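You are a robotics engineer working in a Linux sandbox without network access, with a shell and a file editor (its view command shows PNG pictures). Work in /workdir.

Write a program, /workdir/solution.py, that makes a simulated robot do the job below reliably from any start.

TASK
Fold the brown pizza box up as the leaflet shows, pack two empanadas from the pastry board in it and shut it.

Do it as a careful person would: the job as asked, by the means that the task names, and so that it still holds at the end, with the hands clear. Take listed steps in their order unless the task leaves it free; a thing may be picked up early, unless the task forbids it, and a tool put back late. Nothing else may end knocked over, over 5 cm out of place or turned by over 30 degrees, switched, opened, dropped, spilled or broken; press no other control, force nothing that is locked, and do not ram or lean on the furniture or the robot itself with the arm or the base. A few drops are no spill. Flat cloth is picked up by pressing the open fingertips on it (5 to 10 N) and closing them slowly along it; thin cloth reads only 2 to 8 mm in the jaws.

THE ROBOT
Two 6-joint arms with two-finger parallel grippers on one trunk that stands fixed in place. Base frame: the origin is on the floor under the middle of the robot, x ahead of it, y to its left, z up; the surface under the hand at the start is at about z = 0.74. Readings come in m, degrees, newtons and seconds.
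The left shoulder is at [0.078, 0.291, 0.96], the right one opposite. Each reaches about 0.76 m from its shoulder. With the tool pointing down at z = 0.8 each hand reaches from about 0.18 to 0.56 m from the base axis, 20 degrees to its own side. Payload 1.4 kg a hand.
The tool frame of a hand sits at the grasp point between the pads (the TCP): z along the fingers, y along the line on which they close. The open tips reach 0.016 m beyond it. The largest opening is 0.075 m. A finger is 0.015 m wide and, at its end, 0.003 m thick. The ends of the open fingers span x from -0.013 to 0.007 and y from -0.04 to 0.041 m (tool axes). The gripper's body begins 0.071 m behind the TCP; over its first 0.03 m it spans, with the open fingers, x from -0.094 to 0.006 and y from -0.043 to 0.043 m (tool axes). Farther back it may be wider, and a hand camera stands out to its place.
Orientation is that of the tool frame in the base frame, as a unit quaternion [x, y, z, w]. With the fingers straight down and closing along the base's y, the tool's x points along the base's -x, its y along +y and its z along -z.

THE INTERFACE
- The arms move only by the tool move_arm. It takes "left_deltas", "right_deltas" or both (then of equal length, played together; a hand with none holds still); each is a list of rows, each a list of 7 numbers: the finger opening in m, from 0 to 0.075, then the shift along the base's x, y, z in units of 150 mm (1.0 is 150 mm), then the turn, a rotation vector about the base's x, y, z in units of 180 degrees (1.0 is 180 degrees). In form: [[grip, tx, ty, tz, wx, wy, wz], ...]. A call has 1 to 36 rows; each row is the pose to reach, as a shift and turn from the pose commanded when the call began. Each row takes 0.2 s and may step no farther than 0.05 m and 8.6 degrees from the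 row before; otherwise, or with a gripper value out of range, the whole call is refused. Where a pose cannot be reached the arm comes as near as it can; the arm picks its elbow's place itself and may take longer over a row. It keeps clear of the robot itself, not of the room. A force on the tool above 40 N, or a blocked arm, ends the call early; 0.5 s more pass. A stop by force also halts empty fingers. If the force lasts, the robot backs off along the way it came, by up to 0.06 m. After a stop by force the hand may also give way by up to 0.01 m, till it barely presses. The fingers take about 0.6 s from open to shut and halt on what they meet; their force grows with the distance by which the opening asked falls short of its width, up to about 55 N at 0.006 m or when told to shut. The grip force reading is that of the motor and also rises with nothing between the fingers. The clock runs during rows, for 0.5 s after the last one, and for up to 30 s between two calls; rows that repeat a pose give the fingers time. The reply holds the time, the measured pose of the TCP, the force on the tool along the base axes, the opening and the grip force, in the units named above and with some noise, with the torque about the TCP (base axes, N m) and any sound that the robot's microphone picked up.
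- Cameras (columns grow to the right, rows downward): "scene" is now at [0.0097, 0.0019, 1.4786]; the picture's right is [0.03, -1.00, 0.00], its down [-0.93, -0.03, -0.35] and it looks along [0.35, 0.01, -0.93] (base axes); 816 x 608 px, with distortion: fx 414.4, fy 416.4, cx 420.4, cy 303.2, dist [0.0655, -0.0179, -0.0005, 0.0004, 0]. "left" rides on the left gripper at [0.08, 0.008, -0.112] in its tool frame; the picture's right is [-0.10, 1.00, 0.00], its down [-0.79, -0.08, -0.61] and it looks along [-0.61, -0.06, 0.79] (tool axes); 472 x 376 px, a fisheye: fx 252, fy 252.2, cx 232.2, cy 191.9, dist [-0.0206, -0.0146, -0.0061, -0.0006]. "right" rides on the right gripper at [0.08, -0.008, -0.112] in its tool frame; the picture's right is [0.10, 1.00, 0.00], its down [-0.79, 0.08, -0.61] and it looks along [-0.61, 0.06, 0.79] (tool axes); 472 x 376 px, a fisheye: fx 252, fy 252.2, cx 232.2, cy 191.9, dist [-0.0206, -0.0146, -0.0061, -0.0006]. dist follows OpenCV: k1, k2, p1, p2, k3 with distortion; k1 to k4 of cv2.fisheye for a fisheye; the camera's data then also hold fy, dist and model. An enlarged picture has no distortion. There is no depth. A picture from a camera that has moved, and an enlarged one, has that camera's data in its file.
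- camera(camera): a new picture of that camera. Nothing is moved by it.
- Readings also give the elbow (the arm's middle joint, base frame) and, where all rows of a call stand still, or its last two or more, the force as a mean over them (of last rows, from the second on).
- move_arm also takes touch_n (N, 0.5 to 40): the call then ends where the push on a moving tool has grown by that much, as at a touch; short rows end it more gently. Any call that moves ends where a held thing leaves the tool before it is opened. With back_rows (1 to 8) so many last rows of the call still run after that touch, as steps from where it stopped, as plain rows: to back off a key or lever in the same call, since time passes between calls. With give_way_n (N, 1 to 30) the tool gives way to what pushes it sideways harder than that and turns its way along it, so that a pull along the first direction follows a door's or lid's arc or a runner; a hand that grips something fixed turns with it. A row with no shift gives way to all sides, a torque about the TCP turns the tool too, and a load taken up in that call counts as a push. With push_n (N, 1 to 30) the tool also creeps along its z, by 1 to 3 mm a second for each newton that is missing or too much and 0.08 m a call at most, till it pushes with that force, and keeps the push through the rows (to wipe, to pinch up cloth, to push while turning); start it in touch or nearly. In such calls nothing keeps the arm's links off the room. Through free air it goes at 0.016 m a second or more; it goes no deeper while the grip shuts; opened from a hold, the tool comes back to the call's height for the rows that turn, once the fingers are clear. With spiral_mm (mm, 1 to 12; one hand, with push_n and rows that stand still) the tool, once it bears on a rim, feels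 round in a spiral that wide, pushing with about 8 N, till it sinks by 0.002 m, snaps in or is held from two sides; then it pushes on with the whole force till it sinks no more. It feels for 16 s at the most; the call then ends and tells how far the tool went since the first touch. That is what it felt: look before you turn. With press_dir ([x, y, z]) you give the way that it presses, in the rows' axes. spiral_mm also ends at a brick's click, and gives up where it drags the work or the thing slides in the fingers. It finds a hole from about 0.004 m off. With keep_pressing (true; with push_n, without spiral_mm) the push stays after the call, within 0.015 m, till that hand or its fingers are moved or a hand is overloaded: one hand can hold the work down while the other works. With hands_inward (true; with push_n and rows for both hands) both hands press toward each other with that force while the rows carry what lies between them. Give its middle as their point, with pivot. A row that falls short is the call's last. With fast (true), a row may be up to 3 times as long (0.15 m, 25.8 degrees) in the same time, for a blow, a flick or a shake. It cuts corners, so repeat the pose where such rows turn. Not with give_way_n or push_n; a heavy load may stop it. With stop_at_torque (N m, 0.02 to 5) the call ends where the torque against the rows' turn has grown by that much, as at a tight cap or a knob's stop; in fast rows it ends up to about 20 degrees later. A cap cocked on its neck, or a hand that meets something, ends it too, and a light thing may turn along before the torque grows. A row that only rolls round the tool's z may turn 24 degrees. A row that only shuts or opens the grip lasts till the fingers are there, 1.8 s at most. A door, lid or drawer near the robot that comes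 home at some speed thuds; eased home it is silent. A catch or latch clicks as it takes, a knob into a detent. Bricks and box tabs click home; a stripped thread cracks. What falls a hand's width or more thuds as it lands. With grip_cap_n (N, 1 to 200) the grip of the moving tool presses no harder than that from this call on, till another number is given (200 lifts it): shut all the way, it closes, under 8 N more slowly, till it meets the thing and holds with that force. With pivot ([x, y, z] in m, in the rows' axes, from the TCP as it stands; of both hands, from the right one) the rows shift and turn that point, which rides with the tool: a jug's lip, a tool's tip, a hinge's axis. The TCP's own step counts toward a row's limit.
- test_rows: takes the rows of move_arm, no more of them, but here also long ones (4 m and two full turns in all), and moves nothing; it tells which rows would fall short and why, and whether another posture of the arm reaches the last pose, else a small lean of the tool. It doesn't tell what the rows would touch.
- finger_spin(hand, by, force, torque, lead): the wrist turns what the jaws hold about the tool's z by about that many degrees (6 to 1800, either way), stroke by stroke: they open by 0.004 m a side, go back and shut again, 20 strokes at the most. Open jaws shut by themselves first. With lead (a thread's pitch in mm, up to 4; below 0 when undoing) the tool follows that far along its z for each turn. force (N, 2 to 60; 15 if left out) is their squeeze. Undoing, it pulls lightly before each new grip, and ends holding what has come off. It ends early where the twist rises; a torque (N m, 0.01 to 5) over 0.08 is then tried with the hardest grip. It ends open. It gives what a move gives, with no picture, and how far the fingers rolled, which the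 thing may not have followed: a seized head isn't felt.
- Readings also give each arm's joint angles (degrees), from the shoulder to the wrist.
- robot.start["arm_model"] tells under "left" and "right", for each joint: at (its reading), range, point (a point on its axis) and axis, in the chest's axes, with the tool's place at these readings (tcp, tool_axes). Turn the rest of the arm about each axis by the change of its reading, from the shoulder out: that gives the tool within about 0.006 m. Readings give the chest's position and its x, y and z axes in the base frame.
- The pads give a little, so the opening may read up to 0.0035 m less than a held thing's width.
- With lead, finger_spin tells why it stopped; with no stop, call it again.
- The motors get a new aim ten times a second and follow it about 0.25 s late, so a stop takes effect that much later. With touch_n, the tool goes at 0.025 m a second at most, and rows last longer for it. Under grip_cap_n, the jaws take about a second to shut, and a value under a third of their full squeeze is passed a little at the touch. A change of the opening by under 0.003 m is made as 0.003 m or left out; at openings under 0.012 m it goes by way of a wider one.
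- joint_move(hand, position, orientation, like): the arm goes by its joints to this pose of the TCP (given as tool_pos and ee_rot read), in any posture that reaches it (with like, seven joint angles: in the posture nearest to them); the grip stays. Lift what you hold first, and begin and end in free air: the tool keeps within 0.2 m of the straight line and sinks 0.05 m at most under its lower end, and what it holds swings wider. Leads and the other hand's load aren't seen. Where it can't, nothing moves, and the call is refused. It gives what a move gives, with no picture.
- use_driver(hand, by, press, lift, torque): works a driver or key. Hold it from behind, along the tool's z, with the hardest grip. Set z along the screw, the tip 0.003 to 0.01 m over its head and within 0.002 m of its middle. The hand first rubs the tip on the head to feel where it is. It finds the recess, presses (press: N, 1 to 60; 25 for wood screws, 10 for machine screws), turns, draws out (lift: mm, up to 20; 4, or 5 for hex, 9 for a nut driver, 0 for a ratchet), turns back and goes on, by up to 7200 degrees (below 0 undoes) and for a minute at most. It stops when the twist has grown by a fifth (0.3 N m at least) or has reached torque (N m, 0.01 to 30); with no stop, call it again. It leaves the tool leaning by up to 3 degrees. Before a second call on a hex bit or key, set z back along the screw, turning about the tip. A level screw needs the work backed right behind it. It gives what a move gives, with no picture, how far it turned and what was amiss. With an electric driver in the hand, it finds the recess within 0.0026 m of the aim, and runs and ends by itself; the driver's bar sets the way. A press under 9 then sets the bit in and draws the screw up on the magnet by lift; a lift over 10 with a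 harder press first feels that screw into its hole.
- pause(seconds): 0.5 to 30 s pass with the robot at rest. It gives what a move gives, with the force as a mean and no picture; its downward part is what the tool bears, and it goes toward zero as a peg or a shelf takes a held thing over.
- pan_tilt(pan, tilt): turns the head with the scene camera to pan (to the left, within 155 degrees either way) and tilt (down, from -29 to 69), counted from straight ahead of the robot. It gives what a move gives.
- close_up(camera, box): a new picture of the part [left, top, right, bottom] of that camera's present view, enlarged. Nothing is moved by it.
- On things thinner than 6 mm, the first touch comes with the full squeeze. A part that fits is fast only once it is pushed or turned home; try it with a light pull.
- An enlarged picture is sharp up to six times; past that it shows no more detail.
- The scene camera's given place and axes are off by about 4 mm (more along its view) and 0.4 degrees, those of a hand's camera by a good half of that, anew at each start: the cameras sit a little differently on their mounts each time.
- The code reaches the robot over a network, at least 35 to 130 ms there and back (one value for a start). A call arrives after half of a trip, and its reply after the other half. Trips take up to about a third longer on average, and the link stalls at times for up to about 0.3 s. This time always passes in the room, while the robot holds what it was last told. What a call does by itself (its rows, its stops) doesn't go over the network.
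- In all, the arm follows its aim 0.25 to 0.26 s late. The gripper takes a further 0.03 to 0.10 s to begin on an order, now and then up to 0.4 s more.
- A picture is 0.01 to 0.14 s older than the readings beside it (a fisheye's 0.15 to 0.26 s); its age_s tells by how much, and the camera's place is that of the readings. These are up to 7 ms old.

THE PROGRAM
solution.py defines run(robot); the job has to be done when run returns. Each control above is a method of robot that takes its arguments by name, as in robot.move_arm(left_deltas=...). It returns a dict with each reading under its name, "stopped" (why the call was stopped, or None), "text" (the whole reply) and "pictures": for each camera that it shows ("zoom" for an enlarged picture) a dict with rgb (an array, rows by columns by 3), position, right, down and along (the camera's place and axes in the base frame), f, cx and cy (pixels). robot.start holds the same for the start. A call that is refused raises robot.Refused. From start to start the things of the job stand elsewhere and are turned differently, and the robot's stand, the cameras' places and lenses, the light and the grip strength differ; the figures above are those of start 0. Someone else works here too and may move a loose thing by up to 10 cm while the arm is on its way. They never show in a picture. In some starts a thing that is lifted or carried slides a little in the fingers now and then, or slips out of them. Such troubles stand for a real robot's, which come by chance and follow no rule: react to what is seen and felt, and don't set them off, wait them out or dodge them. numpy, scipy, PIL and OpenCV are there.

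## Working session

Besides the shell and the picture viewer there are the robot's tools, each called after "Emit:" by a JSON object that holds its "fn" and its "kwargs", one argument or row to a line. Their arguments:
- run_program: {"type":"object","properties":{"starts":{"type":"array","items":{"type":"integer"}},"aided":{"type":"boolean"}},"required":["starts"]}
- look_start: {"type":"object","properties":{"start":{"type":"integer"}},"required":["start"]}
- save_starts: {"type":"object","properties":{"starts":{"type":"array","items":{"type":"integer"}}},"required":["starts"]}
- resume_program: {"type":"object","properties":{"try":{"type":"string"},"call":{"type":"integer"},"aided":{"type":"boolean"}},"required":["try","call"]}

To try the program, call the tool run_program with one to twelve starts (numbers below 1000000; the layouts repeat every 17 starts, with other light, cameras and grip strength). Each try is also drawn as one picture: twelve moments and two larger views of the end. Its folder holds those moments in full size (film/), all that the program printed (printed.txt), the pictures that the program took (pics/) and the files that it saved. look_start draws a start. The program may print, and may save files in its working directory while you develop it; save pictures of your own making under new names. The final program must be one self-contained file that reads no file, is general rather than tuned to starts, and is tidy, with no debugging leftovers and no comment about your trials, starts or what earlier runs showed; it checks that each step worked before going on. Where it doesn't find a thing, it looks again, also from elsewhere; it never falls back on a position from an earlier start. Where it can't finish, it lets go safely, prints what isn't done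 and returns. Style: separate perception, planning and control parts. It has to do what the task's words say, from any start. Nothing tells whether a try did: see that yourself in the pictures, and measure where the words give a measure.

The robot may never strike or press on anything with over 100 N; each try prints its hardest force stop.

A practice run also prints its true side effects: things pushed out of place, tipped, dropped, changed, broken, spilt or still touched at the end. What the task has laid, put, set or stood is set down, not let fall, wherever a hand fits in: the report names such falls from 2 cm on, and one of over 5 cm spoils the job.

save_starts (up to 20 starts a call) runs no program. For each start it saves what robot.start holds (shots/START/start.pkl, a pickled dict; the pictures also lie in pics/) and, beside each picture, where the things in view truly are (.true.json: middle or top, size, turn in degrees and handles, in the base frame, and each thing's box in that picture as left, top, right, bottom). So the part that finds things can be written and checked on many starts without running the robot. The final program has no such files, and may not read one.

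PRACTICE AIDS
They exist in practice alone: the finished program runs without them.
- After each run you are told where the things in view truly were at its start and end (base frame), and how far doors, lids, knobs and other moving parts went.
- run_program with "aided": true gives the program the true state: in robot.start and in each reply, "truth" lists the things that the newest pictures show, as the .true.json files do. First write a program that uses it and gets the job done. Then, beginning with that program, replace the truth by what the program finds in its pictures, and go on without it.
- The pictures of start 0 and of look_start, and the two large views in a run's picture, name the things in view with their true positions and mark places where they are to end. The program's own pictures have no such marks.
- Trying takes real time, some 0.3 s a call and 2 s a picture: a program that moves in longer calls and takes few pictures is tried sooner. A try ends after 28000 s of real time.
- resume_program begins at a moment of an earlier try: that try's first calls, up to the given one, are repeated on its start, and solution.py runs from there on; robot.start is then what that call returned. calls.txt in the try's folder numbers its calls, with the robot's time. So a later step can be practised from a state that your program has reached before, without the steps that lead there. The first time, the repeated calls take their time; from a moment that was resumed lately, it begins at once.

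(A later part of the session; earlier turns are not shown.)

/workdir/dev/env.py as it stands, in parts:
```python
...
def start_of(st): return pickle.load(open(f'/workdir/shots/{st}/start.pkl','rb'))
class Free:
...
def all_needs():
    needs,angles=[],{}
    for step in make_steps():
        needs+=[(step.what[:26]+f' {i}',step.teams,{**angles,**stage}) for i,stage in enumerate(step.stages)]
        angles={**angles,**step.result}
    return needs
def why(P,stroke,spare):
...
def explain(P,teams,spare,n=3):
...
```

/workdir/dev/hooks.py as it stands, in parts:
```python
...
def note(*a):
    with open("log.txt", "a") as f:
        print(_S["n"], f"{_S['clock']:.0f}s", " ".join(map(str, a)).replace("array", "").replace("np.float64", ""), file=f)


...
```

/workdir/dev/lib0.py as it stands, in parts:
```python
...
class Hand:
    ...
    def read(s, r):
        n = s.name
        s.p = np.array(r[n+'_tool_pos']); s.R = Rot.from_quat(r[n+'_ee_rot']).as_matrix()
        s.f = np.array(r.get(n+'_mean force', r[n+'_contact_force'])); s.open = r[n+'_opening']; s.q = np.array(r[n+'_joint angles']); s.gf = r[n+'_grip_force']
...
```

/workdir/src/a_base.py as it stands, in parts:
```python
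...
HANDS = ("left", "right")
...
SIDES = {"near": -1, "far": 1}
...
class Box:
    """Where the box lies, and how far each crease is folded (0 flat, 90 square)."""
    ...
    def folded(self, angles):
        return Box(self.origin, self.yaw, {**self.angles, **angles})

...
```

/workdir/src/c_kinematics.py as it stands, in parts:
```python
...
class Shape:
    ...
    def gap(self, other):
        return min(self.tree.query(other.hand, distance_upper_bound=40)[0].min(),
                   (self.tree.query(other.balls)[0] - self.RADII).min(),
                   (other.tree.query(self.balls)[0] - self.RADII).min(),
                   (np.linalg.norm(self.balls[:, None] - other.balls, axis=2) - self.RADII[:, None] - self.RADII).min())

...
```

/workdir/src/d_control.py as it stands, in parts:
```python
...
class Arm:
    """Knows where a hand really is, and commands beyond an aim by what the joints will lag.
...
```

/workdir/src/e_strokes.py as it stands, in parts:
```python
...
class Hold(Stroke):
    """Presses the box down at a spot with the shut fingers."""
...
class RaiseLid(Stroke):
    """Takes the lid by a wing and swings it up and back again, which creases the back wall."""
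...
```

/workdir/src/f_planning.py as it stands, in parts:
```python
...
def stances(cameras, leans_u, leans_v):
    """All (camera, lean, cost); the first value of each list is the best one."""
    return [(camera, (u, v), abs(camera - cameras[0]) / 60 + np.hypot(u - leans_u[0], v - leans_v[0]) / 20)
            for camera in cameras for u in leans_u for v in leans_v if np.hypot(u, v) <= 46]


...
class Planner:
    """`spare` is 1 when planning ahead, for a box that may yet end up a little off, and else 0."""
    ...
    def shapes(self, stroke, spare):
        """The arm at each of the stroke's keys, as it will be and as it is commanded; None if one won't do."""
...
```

```bash
cd /workdir; sed -n 20,199p src/a_base.py; cat src/d_eyes.py
```

```text
from scipy.spatial import cKDTree
from scipy.spatial.transform import Rotation

X, Y, Z = np.eye(3)
DOWN = np.diag([-1.0, 1.0, -1.0])
HANDS = ("left", "right")


class Setback(Exception):
    """An attempt has to be broken off; the step can be tried again after a look."""


class NoWay(Setback):
    """A move is not possible; nothing has moved."""


class GiveUp(Exception):
    """The job cannot be finished."""


def cos_sin(degrees):
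    return np.cos(np.radians(degrees)), np.sin(np.radians(degrees))


def cross(a, b):
    return np.array([a[1] * b[2] - a[2] * b[1], a[2] * b[0] - a[0] * b[2], a[0] * b[1] - a[1] * b[0]])


def norm(v):
    return float(np.sqrt(np.dot(v, v)))


def from_rotvec(vector):
    return cv2.Rodrigues(np.asarray(vector, float))[0]


def to_rotvec(matrix):
    return Rotation.from_matrix(matrix).as_rotvec()


def turn(axis, degrees):
    return from_rotvec(np.asarray(axis, float) * np.radians(degrees) / max(norm(axis), 1e-12))


def wrap(degrees):
    return (degrees + 180) % 360 - 180


def other(hand):
    return HANDS[hand == "left"]


# ---------------------------------------------------------------------------------------
# The box's shape
# ---------------------------------------------------------------------------------------

CARD = 3.0
HALF_U, HALF_V = 81.5, 76.5     # the floor, to its creases
SIDE_V = 73.5                   # the sides end here, and the ears begin
WALL = 43.1                     # a wall, from crease to crease
WALL_TOP = 6.6
LID_U, LID_LENGTH = 77.3, 142.9
SIDES = {"near": -1, "far": 1}


class Panel:
    """A convex piece of the flat blank that hangs on its parent along its first edge."""

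    def __init__(self, parent, corners):
        self.parent = parent
        flat = np.array(corners, float)
        edges = np.roll(flat, -1, axis=0) - flat
        normals = edges[:, ::-1] * [1, -1] / np.linalg.norm(edges, axis=1)[:, None]
        self.normals = normals * np.sign(((flat - flat.mean(0)) * normals).sum(1))[:, None]
        self.offsets = (flat * self.normals).sum(1)
        self.corners = np.c_[flat, np.full(len(flat), CARD / 2)]
        self.hinge = self.corners[:2].mean(0)
        self.outward = np.r_[-self.normals[0], 0]
        self.length = ((self.corners - self.hinge) @ self.outward).max()


def _panels():
    def strip(v0, half0, v1, half1):
        return [(-half0, v0), (half0, v0), (half1, v1), (-half1, v1)]

    panels = {
        "floor": Panel(None, strip(-HALF_V, HALF_U, HALF_V, HALF_U)),
        "front wall": Panel("floor", strip(-HALF_V, 83, -119.7, 83)),
        "wall top": Panel("front wall", strip(-119.7, 79, -126.3, 78.6)),
        "inner wall": Panel("wall top", strip(-126.3, 78.6, -168.6, 75.9)),
        "back wall": Panel("floor", strip(HALF_V, 82.5, 119.6, 82.5)),
        "lid": Panel("back wall", strip(119.6, LID_U, 262.5, LID_U)),
        "flap": Panel("lid", strip(262.5, 72.3, 296.3, 60.4)),
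    }
    for name, sign in SIDES.items():
        for part, parent, corners in (
            ("side", "floor", [(HALF_U, -SIDE_V), (HALF_U, SIDE_V), (124.7, SIDE_V), (124.7, -SIDE_V)]),
            ("front ear", name + " side",
             [(84.3, -SIDE_V), (122.4, -SIDE_V), (122.4, -109.5), (112.6, -129.2), (84.3, -129.2)]),
            ("back ear", name + " side",
             [(84.3, SIDE_V), (122.4, SIDE_V), (122.4, 103.4), (112.6, 123.2), (84.3, 123.2)]),
            ("wing", "lid", [(LID_U, 125.5), (LID_U, 254.8), (112, 241.5), (112, 164.2), (105.5, 149.8),
                             (98.5, 139.3), (91.3, 131.3), (84.5, 127.3)]),
        ):
            panels[f"{name} {part}"] = Panel(parent, [(sign * u, v) for u, v in corners])
    return panels


PANELS = _panels()

# One half of the flat blank's outer edge, in runs without a slit.
OUTLINE = (
    [(0, -167.6), (27.1, -167.6), (29.2, -170.6), (60.4, -170.6), (62.3, -167.6), (75.9, -167.6), (79, -119.7)],
    [(84.3, -120), (84.3, -129.2), (112.6, -129.2), (122.4, -109.5), (122.4, -73.6), (124.7, -73.6),
     (124.7, 73.6), (122.4, 73.6), (122.4, 103.4), (112.6, 123.2), (84.3, 123.2)],
    [(84.5, 127.3), (91.3, 131.3), (98.5, 139.3), (105.5, 149.8), (112, 164.2), (112, 241.5), (77.3, 254.8),
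     (77.3, 262.5), (72.3, 262.5), (60.4, 296.3), (0, 296.3)],
)


class Box:
    """Where the box lies, and how far each crease is folded (0 flat, 90 square)."""

    def __init__(self, origin, yaw, angles=None):
        self.origin = np.array(origin, float)
        self.yaw = float(yaw)
        self.axes = turn(Z, yaw)
        self.angles = {**dict.fromkeys(PANELS, 0.0), **(angles or {})}
        self._frames = None

    def placed(self, x, y, yaw):
        return Box((x, y, self.origin[2]), yaw, self.angles)

    def folded(self, angles):
        return Box(self.origin, self.yaw, {**self.angles, **angles})

    @property
    def place(self):
        return np.array([*self.origin[:2], self.yaw])

    @property
    def swing(self):
        return self.angles["back wall"] + self.angles["lid"]

    def way_to(self, goal):
        """About how far the card has to move to lie like the goal."""
        return norm((goal.place - self.place) * (1, 1, 2.5))

    def point(self, local):
        return self.origin + np.asarray(local, float) @ self.axes.T

    def local(self, point):
        return (np.asarray(point) - self.origin) @ self.axes

    def holds(self, xy):
        return bool(np.all(np.abs(self.local([*xy, 0])[:2]) < (HALF_U, HALF_V)))

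    def frames(self):
        """For each panel the rotation and shift that take it from the flat blank into the room."""
        if self._frames is None:
            self._frames = {"floor": (self.axes, self.origin)}
            for name, panel in PANELS.items():
                if panel.parent:
                    rotation, shift = self._frames[panel.parent]
                    fold = turn(cross(panel.outward, Z), self.angles[name])
                    self._frames[name] = (rotation @ fold, shift + rotation @ (panel.hinge - fold @ panel.hinge))
        return self._frames

    def corners(self):
        return {name: PANELS[name].corners @ r.T + t for name, (r, t) in self.frames().items()}

    def distance(self, points, ignore=()):
        """About how near the points come to the card."""
        nearest = np.inf
        for name, (rotation, shift) in self.frames().items():
            if name not in ignore and len(points):
                flat = (points - shift) @ rotation
                beside = (flat[:, :2] @ PANELS[name].normals.T - PANELS[name].offsets).max(1)
                nearest = min(nearest, np.hypot(np.maximum(beside, 0), flat[:, 2] - CARD / 2).min() - CARD / 2)
        return nearest


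class Eyes:
    """Takes pictures with the robot masked out, through cameras that have been put right."""

    SHELF = np.array([(x, y, 900.0) for x in (-100, 160) for y in np.linspace(-430, 430, 9)])
    LOAD = np.array([(x, y, z - 0.4 * x) for x in (-55, 60) for y in (-28, 28) for z in (-14, 20)])

    def __init__(self, bot):
        self.bot = bot
        self.last_whole = None
        self.forget()

    def forget(self):
        self.head_motion, self.table_edges, self.card_tan = (np.eye(3), np.zeros(3)), None, None

    def scene(self, middle=None, radius=None):
        """The whole view, or the part that shows `radius` to either side of `middle`."""
        if middle is None:
            view = self.last_whole = View(self.bot.call("camera", camera="scene")["pictures"]["scene"])
        else:
            whole = self.last_whole.moved(*self.head_motion)
            size = np.array(whole.hidden.shape[::-1])
            half = radius * whole.focal[0] / ((middle - whole.origin) @ whole.axes[2]) * size / size[0]
            centre = np.clip(whole.project(middle), half, size - half)
            part = np.r_[centre - half, centre + half].astype(int).tolist()
            view = View(self.bot.call("close_up", camera="scene", box=part)["pictures"]["zoom"])
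        view = view.moved(*self.head_motion)
        view.card_tan = self.card_tan
        view.hide([self.SHELF] + [solid for arm in self.bot.arms.values() for solid in arm.shape.solids()], 3)
        return view

    def around(self, *boxes):
        rim = np.vstack([corners for box in boxes for corners in box.corners().values()])
        return self.scene((rim.min(0) + rim.max(0)) / 2, max(np.ptp(rim[:, 1]) / 2, np.ptp(rim[:, 0]) / 1.5) + 50)

    def hand(self, hand, loaded=False):
        picture, arm = self.bot.call("camera", camera=hand)["pictures"][hand], self.bot.arms[hand]
        view, pose = View(picture).moved(*arm.camera_motion()), arm.pose
        load = [self.LOAD @ pose.axes.T + pose.tcp] if loaded else []
        view.hide(arm.shape.solids()[:3] + self.bot.arms[other(hand)].shape.solids() + load, 7)
        return view

    def find_blank(self, table):
        """Finds the flat blank anywhere in view and the table's edges, and puts the scene camera right."""
        self.forget()
        whole = self.scene()
        box = search_box(whole, Box((400, 100, table), 0), range(-180, 180, 5))
        box = fit_box([BoxMatch(whole, box)], box)
        view = self.around(box)
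        note_view(self, "blank", view, box)
        match = BoxMatch(view, box)
        box = fit_box([match], box)
        *motion, agreeing = sight_blank(view, box, find_table_edges(whole, box)[0])
        note("blank", box.place, match.agreement(box), agreeing, np.degrees(to_rotvec(motion[0])) * 10)
        if min(match.agreement(box)) < 0.7 or agreeing < 120:
            return None
        self.head_motion, self.card_tan = motion, match.card_tan
        self.table_edges = find_table_edges(whole.moved(*motion), box)
        note("edges", self.table_edges)
        return box

    def box_from_above(self, box, watch, guess):
        for _ in range(3):
            starts = [box, box.folded(guess)] if guess else [box]
            view = self.around(*starts)
            match = BoxMatch(view, box)
            note_view(self, "scene", view, box, watch, guess)
            fitted = max((fit_box([match], start, watch) for start in starts), key=match.score)
            if match.agreement(fitted)[0] > 0.85 and norm(fitted.origin - box.origin) < 25:
                return fitted
            note("lost", match.agreement(fitted), fitted.place - box.place)
            box = search_box(self.scene(), fitted, np.arange(-45, 46, 5) + box.yaw, within=170)
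        raise Setback("the box is not seen")

    def box_from_hand(self, hand, box, watch, loaded):
        view = self.hand(hand, loaded)
        match = BoxMatch(view, box)
        note_view(self, hand, view, box, watch, {})
        fitted = fit_box([match], box, watch)
        if match.agreement(fitted)[0] < 0.85 or box.way_to(fitted) > 22:
            note("lost", match.agreement(fitted), fitted.place - box.place)
            raise Setback("the box is not where it was")
        return fitted

    def sight_hand(self, hand, box):
        """One sighting for `Arm.calibrate`, or none if too little of the blank's outline is found."""
        arm, view = self.bot.arms[hand], self.hand(hand)
        note_view(self, "sight " + hand, view, box)
        aimed = aim_at_blank(view, box, self.table_edges[0])
        *motion, agreeing = sight_blank(aimed, box, self.table_edges[0])
        seen, (rotation, shift) = aimed.moved(*motion), arm.camera_motion()
        turned = seen.axes.T @ view.axes
        note("sighting", hand, agreeing, np.degrees(to_rotvec(turned)), seen.origin - view.origin)
        tcp = seen.origin + turned @ (rotation @ arm.read_tcp + shift - view.origin)
        return [(arm.joints - arm.offsets, tcp, turned @ rotation @ arm.read_axes)] if agreeing > 60 else []

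    def table(self, box):
        """The empanadas, and the map of all that stands around the box."""
        view = self.scene()
        note_view(self, "whole", view, box, {}, {})
        found = find_empanadas(view, box.origin[2] + BOARD_HEIGHT)
        surroundings = Surroundings(view, box, found, *self.table_edges)
        return self.empanadas(view, box, surroundings, found), surroundings

    def empanadas(self, view, box, surroundings, found=None):
        """The empanadas in a view, each at the height of what it lies on."""
        table = box.origin[2]
        found = found or find_empanadas(view, table + BOARD_HEIGHT)
        for empanada in found:
            if not surroundings.on_board(empanada.middle):
                foot = table + CARD * box.holds(empanada.middle)
                empanada.middle += (empanada.middle - view.origin[:2]) * (empanada.foot - foot) / (view.origin[2] - foot)
                empanada.foot = foot
        note_food(found)
        return found

    def empanada_under(self, hand, empanada):
        view = self.hand(hand)
        note_view(self, "pick", view, None, empanada, {})
        match = EmpanadaMatch(view, empanada.foot, empanada.middle)
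        found = match.best
        note_food([found])
        if not match.gold or norm(found.middle - empanada.middle) > 26 or abs(wrap(2 * (found.yaw - empanada.yaw))) > 56:
            raise Setback("the empanada is not where it was")
        return found
```

```bash
cd /workdir; cat > /tmp/a.py <<'E'
exec(open('/workdir/dev/env.py').read())
st=start_of(11); arms={h:Arm(h,st) for h in HANDS}; P=Planner(arms); P.surroundings=Free()
N=all_needs()
name,teams,angles=[n for n in N if n[0].startswith('crease')][0]
b=Box((385,88,740),1.3).folded(angles)
for side in SIDES:
  for cam in (90,270):
    for lean in ((0,0),(3,0),(-3,0),(-8,0),(0,10),(3,10),(0,20)):
        s=RaiseLid('left',b,cam,lean,0,side=side); print(side,s,why(P,s,0),why(P,s,1))
holds=teams(b)[0][1]
for lean in ((0,0),(3,0),(-8,0),(0,10),(3,10)):
    s=RaiseLid('left',b,90,lean,0,side='near'); explain(P,[([s],holds)],0)
E
time python3 /tmp/a.py; grep -h "offsets" runs/096*/log.txt | cut -c1-120 | awk 'NR%3==0'
```

```text
near RaiseLid(left, 90, [0. 0.]) [] []
near RaiseLid(left, 90, [3. 0.]) [] []
near RaiseLid(left, 90, [-3.  0.]) [] []
near RaiseLid(left, 90, [-8.  0.]) [] []
near RaiseLid(left, 90, [ 0. 10.]) ['k5:card flap=-0.9'] ['k5:card flap=-0.9']
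near RaiseLid(left, 90, [ 3. 10.]) ['k5:card flap=-0.9'] ['k5:card flap=-0.9']
near RaiseLid(left, 90, [ 0. 20.]) ['k4:card flap=-0.3', 'k5:card flap=0.2'] ['k4:card flap=-0.3', 'k5:card flap=0.2']
near RaiseLid(left, 270, [0. 0.]) ['k3:card flap=-1.4', 'k4:card lid=-0.2,flap=0.2', 'k5:qj5=-1', 'k5:qpj5=-1', 'k5:card lid=-0.9'] ['k3:card flap=-1.4', 'k4:card lid=-0.2,flap=0.2', 'k5:qj5=-1', 'k5:qpj5=-1', 'k5:card lid=-0.9']
near RaiseLid(left, 270, [3. 0.]) ['k3:card flap=-1.4', 'k4:card lid=-0.1,flap=-0.5', 'k5:qj5=0', 'k5:qpj5=0', 'k5:card lid=-0.9'] ['k3:card flap=-1.4', 'k4:card lid=-0.1,flap=-0.5', 'k5:qj5=0', 'k5:qpj5=0', 'k5:card lid=-0.9']
near RaiseLid(left, 270, [-3.  0.]) ['k3:card flap=-1.2', 'k4:card lid=-0.4,flap=0.6', 'k5:qj5=-2', 'k5:qpj5=-2', 'k5:card lid=-0.9'] ['k3:card flap=-1.2', 'k4:card lid=-0.4,flap=0.6', 'k5:qj5=-2', 'k5:qpj5=-2', 'k5:card lid=-0.9']
near RaiseLid(left, 270, [-8.  0.]) ['k3:card flap=-0.3', 'k4:card lid=-0.6,flap=0.0', 'k5:qj5=-3', 'k5:qpj5=-3', 'k5:card lid=-0.9,flap=0.5'] ['k3:card flap=-0.3', 'k4:card lid=-0.6,flap=0.0', 'k5:qj5=-3', 'k5:qpj5=-3', 'k5:card lid=-0.9,flap=0.5']
near RaiseLid(left, 270, [ 0. 10.]) ['k2:card flap=-1.0', 'k3:card lid=0.4,flap=-1.1', 'k4:card lid=-0.9,flap=-0.9', 'k5:card lid=-1.2,flap=-0.6'] ['k2:card flap=-1.0', 'k3:card lid=0.4,flap=-1.1', 'k4:card lid=-0.9,flap=-0.9', 'k5:qj5=5', 'k5:card lid=-1.2,flap=-0.6']
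near RaiseLid(left, 270, [ 3. 10.]) ['k2:card flap=-1.0', 'k3:card lid=-0.2,flap=-1.4', 'k4:card lid=-1.0,flap=-0.5', 'k5:card lid=-1.3,flap=-0.3'] ['k2:card flap=-1.0', 'k3:card lid=-0.2,flap=-1.4', 'k4:card lid=-1.0,flap=-0.5', 'k5:qj5=6', 'k5:card lid=-1.3,flap=-0.3']
near RaiseLid(left, 270, [ 0. 20.]) ['k2:card flap=-0.3', 'k3:card lid=-1.3,flap=-1.4', 'k4:card lid=-1.4,flap=0.2', 'k5:card lid=-1.3', 'k6:card flap=-0.9'] ['k2:card flap=-0.3', 'k3:card lid=-1.3,flap=-1.4', 'k4:card lid=-1.4,flap=0.2', 'k5:card lid=-1.3', 'k6:card flap=-0.9']
far RaiseLid(left, 90, [0. 0.]) [] []
far RaiseLid(left, 90, [3. 0.]) [] []
far RaiseLid(left, 90, [-3.  0.]) [] []
far RaiseLid(left, 90, [-8.  0.]) [] []
far RaiseLid(left, 90, [ 0. 10.]) ['k5:card flap=-0.9'] ['k5:card flap=-0.9']
far RaiseLid(left, 90, [ 3. 10.]) ['k5:card flap=0.2'] ['k5:card flap=0.2']
far RaiseLid(left, 90, [ 0. 20.]) ['k4:card flap=-0.3', 'k5:card flap=0.2'] ['k4:card flap=-0.3', 'k5:card flap=0.2']
far RaiseLid(left, 270, [0. 0.]) ['k3:card flap=-1.4', 'k4:card lid=-0.2,flap=0.2', 'k5:card lid=-0.9'] ['k3:card flap=-1.4', 'k4:card lid=-0.2,flap=0.2', 'k5:card lid=-0.9']
far RaiseLid(left, 270, [3. 0.]) ['k3:card flap=-1.2', 'k4:card lid=-0.4,flap=0.6', 'k5:card lid=-0.9'] ['k3:card flap=-1.2', 'k4:card lid=-0.4,flap=0.6', 'k5:card lid=-0.9']
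far RaiseLid(left, 270, [-3.  0.]) ['k3:card flap=-1.4', 'k4:card lid=-0.1,flap=-0.5', 'k5:card lid=-0.9'] ['k3:card flap=-1.4', 'k4:card lid=-0.1,flap=-0.5', 'k5:card lid=-0.9']
far RaiseLid(left, 270, [-8.  0.]) ['k2:card flap=-0.3', 'k3:card flap=-1.4', 'k4:card lid=-0.4,flap=-1.0', 'k5:card lid=-0.9,flap=-1.0'] ['k2:card flap=-0.3', 'k3:card flap=-1.4', 'k4:card lid=-0.4,flap=-1.0', 'k5:card lid=-0.9,flap=-1.0']
far RaiseLid(left, 270, [ 0. 10.]) ['k2:card flap=-1.0', 'k3:card lid=0.4,flap=-1.1', 'k4:card lid=-0.9,flap=-0.9', 'k5:card lid=-1.2,flap=-0.6'] ['k2:card flap=-1.0', 'k3:card lid=0.4,flap=-1.1', 'k4:card lid=-0.9,flap=-0.9', 'k5:card lid=-1.2,flap=-0.6']
far RaiseLid(left, 270, [ 3. 10.]) ['k2:card flap=-0.8', 'k3:card lid=0.6,flap=-0.9', 'k4:card lid=-0.9,flap=-1.4', 'k5:card lid=-1.2,flap=-1.5'] ['k2:card flap=-0.8', 'k3:card lid=0.6,flap=-0.9', 'k4:card lid=-0.9,flap=-1.4', 'k5:card lid=-1.2,flap=-1.5']
far RaiseLid(left, 270, [ 0. 20.]) ['k2:card flap=-0.3', 'k3:card lid=-1.3,flap=-1.4', 'k4:card lid=-1.4,flap=0.2', 'k5:card lid=-1.3', 'k6:card flap=-0.9'] ['k2:card flap=-0.3', 'k3:card lid=-1.3,flap=-1.4', 'k4:card lid=-1.4,flap=0.2', 'k5:card lid=-1.3', 'k6:card flap=-0.9']
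    role RaiseLid left 1 of 1
    role Hold right 2 of 6
       best gap (12, [175, 160, 146, 103, 62, 12, 79], RaiseLid(left, 90, [0. 0.]), Hold(right, 180, [  0. -25.]))
    role RaiseLid left 1 of 1
    role Hold right 2 of 6
       best gap (12, [151, 144, 117, 87, 52, 12, 61], RaiseLid(left, 90, [3. 0.]), Hold(right, 180, [-15. -25.]))
    role RaiseLid left 1 of 1
    role Hold right 2 of 6
       best gap (22, [189, 165, 153, 112, 74, 22, 90], RaiseLid(left, 90, [-8.  0.]), Hold(right, 180, [  0. -25.]))
    role RaiseLid left 0 of 1
        RaiseLid(left, 90, [ 0. 10.]) ['k5:card flap=-0.9']
    role Hold right 2 of 6
    role RaiseLid left 0 of 1
        RaiseLid(left, 90, [ 3. 10.]) ['k5:card flap=-0.9']
    role Hold right 2 of 6
80 88s left offsets [-0.1 -1.5  0.8  0.1 -0.5 -3.7] mount [-3.8  2.5 -4.1] foot [ 5.  -2.8 -1.2] misfits [0.3 1.3 2.  2.
127 139s right offsets [-0.3 -0.4  0.4 -0.3 -1.  -0.6] mount [-3.   0.6 -0.8] foot [-2.2  0.7  1.6] misfits [2.7 2.1 1.1
80 111s left offsets [ 0.6 -1.5  0.2  1.6 -1.2 -1.4] mount [-5.8 -0.3  0. ] foot [ 1.2  3.7 -4.3] misfits [1.6 1.3 2.9 1
132 165s right offsets [-0.  -0.5 -0.7 -0.6 -0.2 -1.2] mount [0.1 1.5 1.2] foot [-8.4  1.2 -0.3] misfits [1.6 2.5 1.3 2.
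78 97s left offsets [ 0.3 -1.5  0.4 -0.  -0.6  1.2] mount [-2.2 -1.1 -1.5] foot [ 7.9  3.4 -2.4] misfits [1.7 1.8 1.9 2.
130 150s right offsets [ 0.1 -1.1  1.2 -0.1 -0.7 -0.6] mount [ 1.2 -1.3  4.3] foot [11.5  3.3  0.9] misfits [2.9 4.3 1.9
74 114s left offsets [ 0.7 -1.4  0.1 -0.9 -0.3  1.4] mount [ 0.6  0.4 -2.9] foot [-1.5  3.9 -1.6] misfits [1.9 6.8 2.6 1
125 167s right offsets [ 0.3 -1.1  0.1 -0.1 -1.5  3.1] mount [1.8 0.8 0.4] foot [ 5.3  9.2 -1.7] misfits [2.7 1.2 3.1 2.
70 108s left offsets [-0.2 -1.4 -0.2  0.7 -0.1  2.8] mount [-3.3 -1.3  3.4] foot [ 3.3  4.1 -3.6] misfits [1.8 2.  2.3 1
66 104s left offsets [-0.7 -1.7  0.5 -0.   2.5 -0.4] mount [-3.4  0.9  0.9] foot [12.3  1.7 -3.4] misfits [2.6 1.3 2.  1
116 159s right offsets [-0.6 -0.2 -1.2  1.6 -1.9  4. ] mount [-0.3  0.4 -0.8] foot [ 9.5 11.8 -3.2] misfits [ 2.8 34.5  
128 174s right offsets [-0.3 -0.  -1.3  1.8 -2.1  3.6] mount [ 0.  -0.5  1.2] foot [12.  11.  -1.2] misfits [1.8 1.8 2.1
82 114s left offsets [ 0.2 -1.8  1.1  3.1 -0.1  1.6] mount [-3.4 -0.2  2.5] foot [17.9 -6.8 -4.2] misfits [1.  1.3 2.2 1
131 164s right offsets [-0.1 -0.2 -0.5 -6.8 -2.5  3.2] mount [-1.   0.4  3.8] foot [-32.3  -1.3   2.3] misfits [3.7 2.4 
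real	0m1.215s
user	0m1.316s
sys	0m0.071s
```

```bash
cd /workdir; cat > /tmp/a.py <<'E'
exec(open('/workdir/dev/env.py').read())
st=start_of(11); arms={h:Arm(h,st) for h in HANDS}; P=Planner(arms); P.surroundings=Free()
N=all_needs()
name,teams,angles=[n for n in N if n[0].startswith('crease')][0]
for pl in ((385,88,1.3),(440,90,-8),(380,150,-14),(360,60,10)):
  b=Box((*pl[:2],740),pl[2]).folded(angles); print(pl)
  for spot in ((0,-15),(25,-15),(40,-15),(25,-25)):
    holds=[Hold("right", b, *stance, spot=spot, force=15) for stance in stances((180,), (0, -15), (-35, -25, -42))]
    s=RaiseLid('left',b,90,(1.5,0),0,side='near'); print(spot,end=''); 
    f=P.shapes(s,0)
    print([ (tuple(h.lean), round(min(min(p.gap(q) for p,q in zip(x,P.shapes(h,0)[-1])) for x in f))) for h in holds if f and P.shapes(h,0)])
E
time python3 /tmp/a.py | sed 's/np.float64//g'
```

```text
(385, 88, 1.3)
(0, -15)[(((0.0), (-25.0)), 11), (((-15.0), (-25.0)), 11)]
(25, -15)[(((-15.0), (-25.0)), 10)]
(40, -15)[(((-15.0), (-25.0)), 13)]
(25, -25)[]
(440, 90, -8)
(0, -15)[(((0.0), (-25.0)), 27), (((-15.0), (-25.0)), 15)]
(25, -15)[(((-15.0), (-25.0)), 22)]
(40, -15)[(((-15.0), (-25.0)), 28)]
(25, -25)[]
(380, 150, -14)
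(0, -15)[(((0.0), (-25.0)), 40), (((-15.0), (-25.0)), 17)]
(25, -15)[(((-15.0), (-25.0)), 32)]
(40, -15)[(((-15.0), (-25.0)), 39)]
(25, -25)[]
(360, 60, 10)
(0, -15)[(((0.0), (-25.0)), -8), (((-15.0), (-25.0)), -9)]
(25, -15)[(((-15.0), (-25.0)), -9)]
(40, -15)[(((-15.0), (-25.0)), -8)]
(25, -25)[]
real	0m1.108s
user	0m1.283s
sys	0m0.024s
```

```bash
cd /workdir; sed -i 's/for spot in ((0,-15),(25,-15),(40,-15),(25,-25))/for spot in ((0,-15),(0,0),(0,10),(0,25),(20,10),(20,25))/; s/(-35, -25, -42)/(-35, -25, -42, -46)/' /tmp/a.py; python3 /tmp/a.py | sed 's/np.float64//g; s/\.0)/)/g; s/[()]//g'
```

```text
385, 88, 1.3
0, -15[0, -25, 11, -15, -25, 11]
0, 0[0, -25, 0, -15, -25, -2]
0, 10[0, -25, -7, -15, -25, -11]
0, 25[0, -25, -16, -15, -35, 6, -15, -25, -25]
20, 10[-15, -25, -8]
20, 25[-15, -35, 9, -15, -25, -17]
440, 90, -8
0, -15[0, -25, 27, -15, -25, 15]
0, 0[0, -25, 18, -15, -25, 2]
0, 10[0, -25, 11, -15, -25, -8]
0, 25[0, -25, 3, -15, -35, 11, -15, -25, -21]
20, 10[-15, -25, 0]
20, 25[-15, -35, 14, -15, -25, -11]
380, 150, -14
0, -15[0, -25, 40, -15, -25, 17]
0, 0[0, -25, 30, -15, -25, 6]
0, 10[0, -25, 24, -15, -25, -1]
0, 25[0, -25, 17, -15, -35, 18, -15, -25, -13]
20, 10[-15, -25, 9]
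20, 25[-15, -35, 26, -15, -25, -1]
360, 60, 10
0, -15[0, -25, -8, -15, -25, -9]
0, 0[0, -25, -18, -15, -25, -19]
0, 10[0, -25, -25, -15, -25, -24]
0, 25[0, -25, -36, -15, -35, -8, -15, -25, -34]
20, 10[-15, -25, -28]
20, 25[-15, -35, -11, -15, -25, -39]
```

```bash
cd /workdir; cat > /tmp/a.py <<'E'
exec(open('/workdir/dev/env.py').read())
st=start_of(11); arms={h:Arm(h,st) for h in HANDS}; P=Planner(arms); P.surroundings=Free()
N=all_needs()
name,teams,angles=[n for n in N if n[0].startswith('crease')][0]
res={}
for pl in ((385,88,1.3),(440,90,-8),(380,150,-14),(360,60,10)):
  b=Box((*pl[:2],740),pl[2]).folded(angles)
  s=RaiseLid('left',b,90,(1.5,0),0,side='near'); f=P.shapes(s,0)
  for spot in ((0,-15),(0,-22),(0,-30),(20,-15),(20,-30),(0,-45)):
    for stance in stances((180,215,245,270,300), (0, -15,12), (-35, -25, -15)):
        h=Hold("right", b, *stance, spot=spot, force=15); g=P.shapes(h,0)
        res.setdefault((spot,h.camera,*h.lean.tolist()),[]).append(round(min(min(p.gap(q) for p,q in zip(x,g[-1])) for x in f)) if g else -99)
for k,v in sorted(res.items(),key=lambda kv:-kv[1][0])[:25]: print(k,v)
E
python3 /tmp/a.py
```

```text
((20, -15), 215, 0.0, -35.0) [21, 38, 54, 0]
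((20, -15), 215, -15.0, -35.0) [21, 26, 26, -1]
((0, -15), 215, -15.0, -35.0) [18, 18, 4, 2]
((0, -22), 180, 0.0, -25.0) [17, 31, 45, -3]
((0, -15), 215, 0.0, -35.0) [16, 31, 43, -6]
((0, -22), 180, -15.0, -25.0) [16, 21, 17, -4]
((0, -15), 180, 0.0, -25.0) [11, 27, 40, -8]
((0, -15), 180, -15.0, -25.0) [11, 15, 17, -9]
((20, -15), 180, -15.0, -25.0) [10, 20, 29, -9]
((0, -22), 215, 12.0, -25.0) [7, -99, 37, -14]
((20, -30), 270, 0.0, -35.0) [7, 21, 30, -11]
((0, -30), 270, 0.0, -35.0) [6, 15, 14, -15]
((0, -15), 215, 12.0, -25.0) [4, -99, 34, -18]
((0, -22), 245, 0.0, -35.0) [4, 17, 27, -15]
((20, -15), 245, -15.0, -35.0) [4, 6, 4, -10]
((20, -15), 245, 0.0, -35.0) [3, 18, 33, -18]
((20, -15), 270, 12.0, -35.0) [3, 20, 34, -14]
((20, -15), 300, 0.0, -35.0) [2, 5, 11, -20]
((20, -30), 245, 12.0, -25.0) [2, -99, 30, -17]
((20, -30), 270, -15.0, -35.0) [2, -3, -17, 3]
((0, -22), 270, 0.0, -35.0) [1, 8, 13, -20]
((0, -22), 270, 12.0, -35.0) [1, 15, 32, -17]
((0, -15), 300, 0.0, -35.0) [0, 2, -11, -17]
((0, -22), 245, -15.0, -35.0) [0, -4, -18, 1]
((0, -15), 245, 0.0, -35.0) [-1, 12, 22, -20]
```

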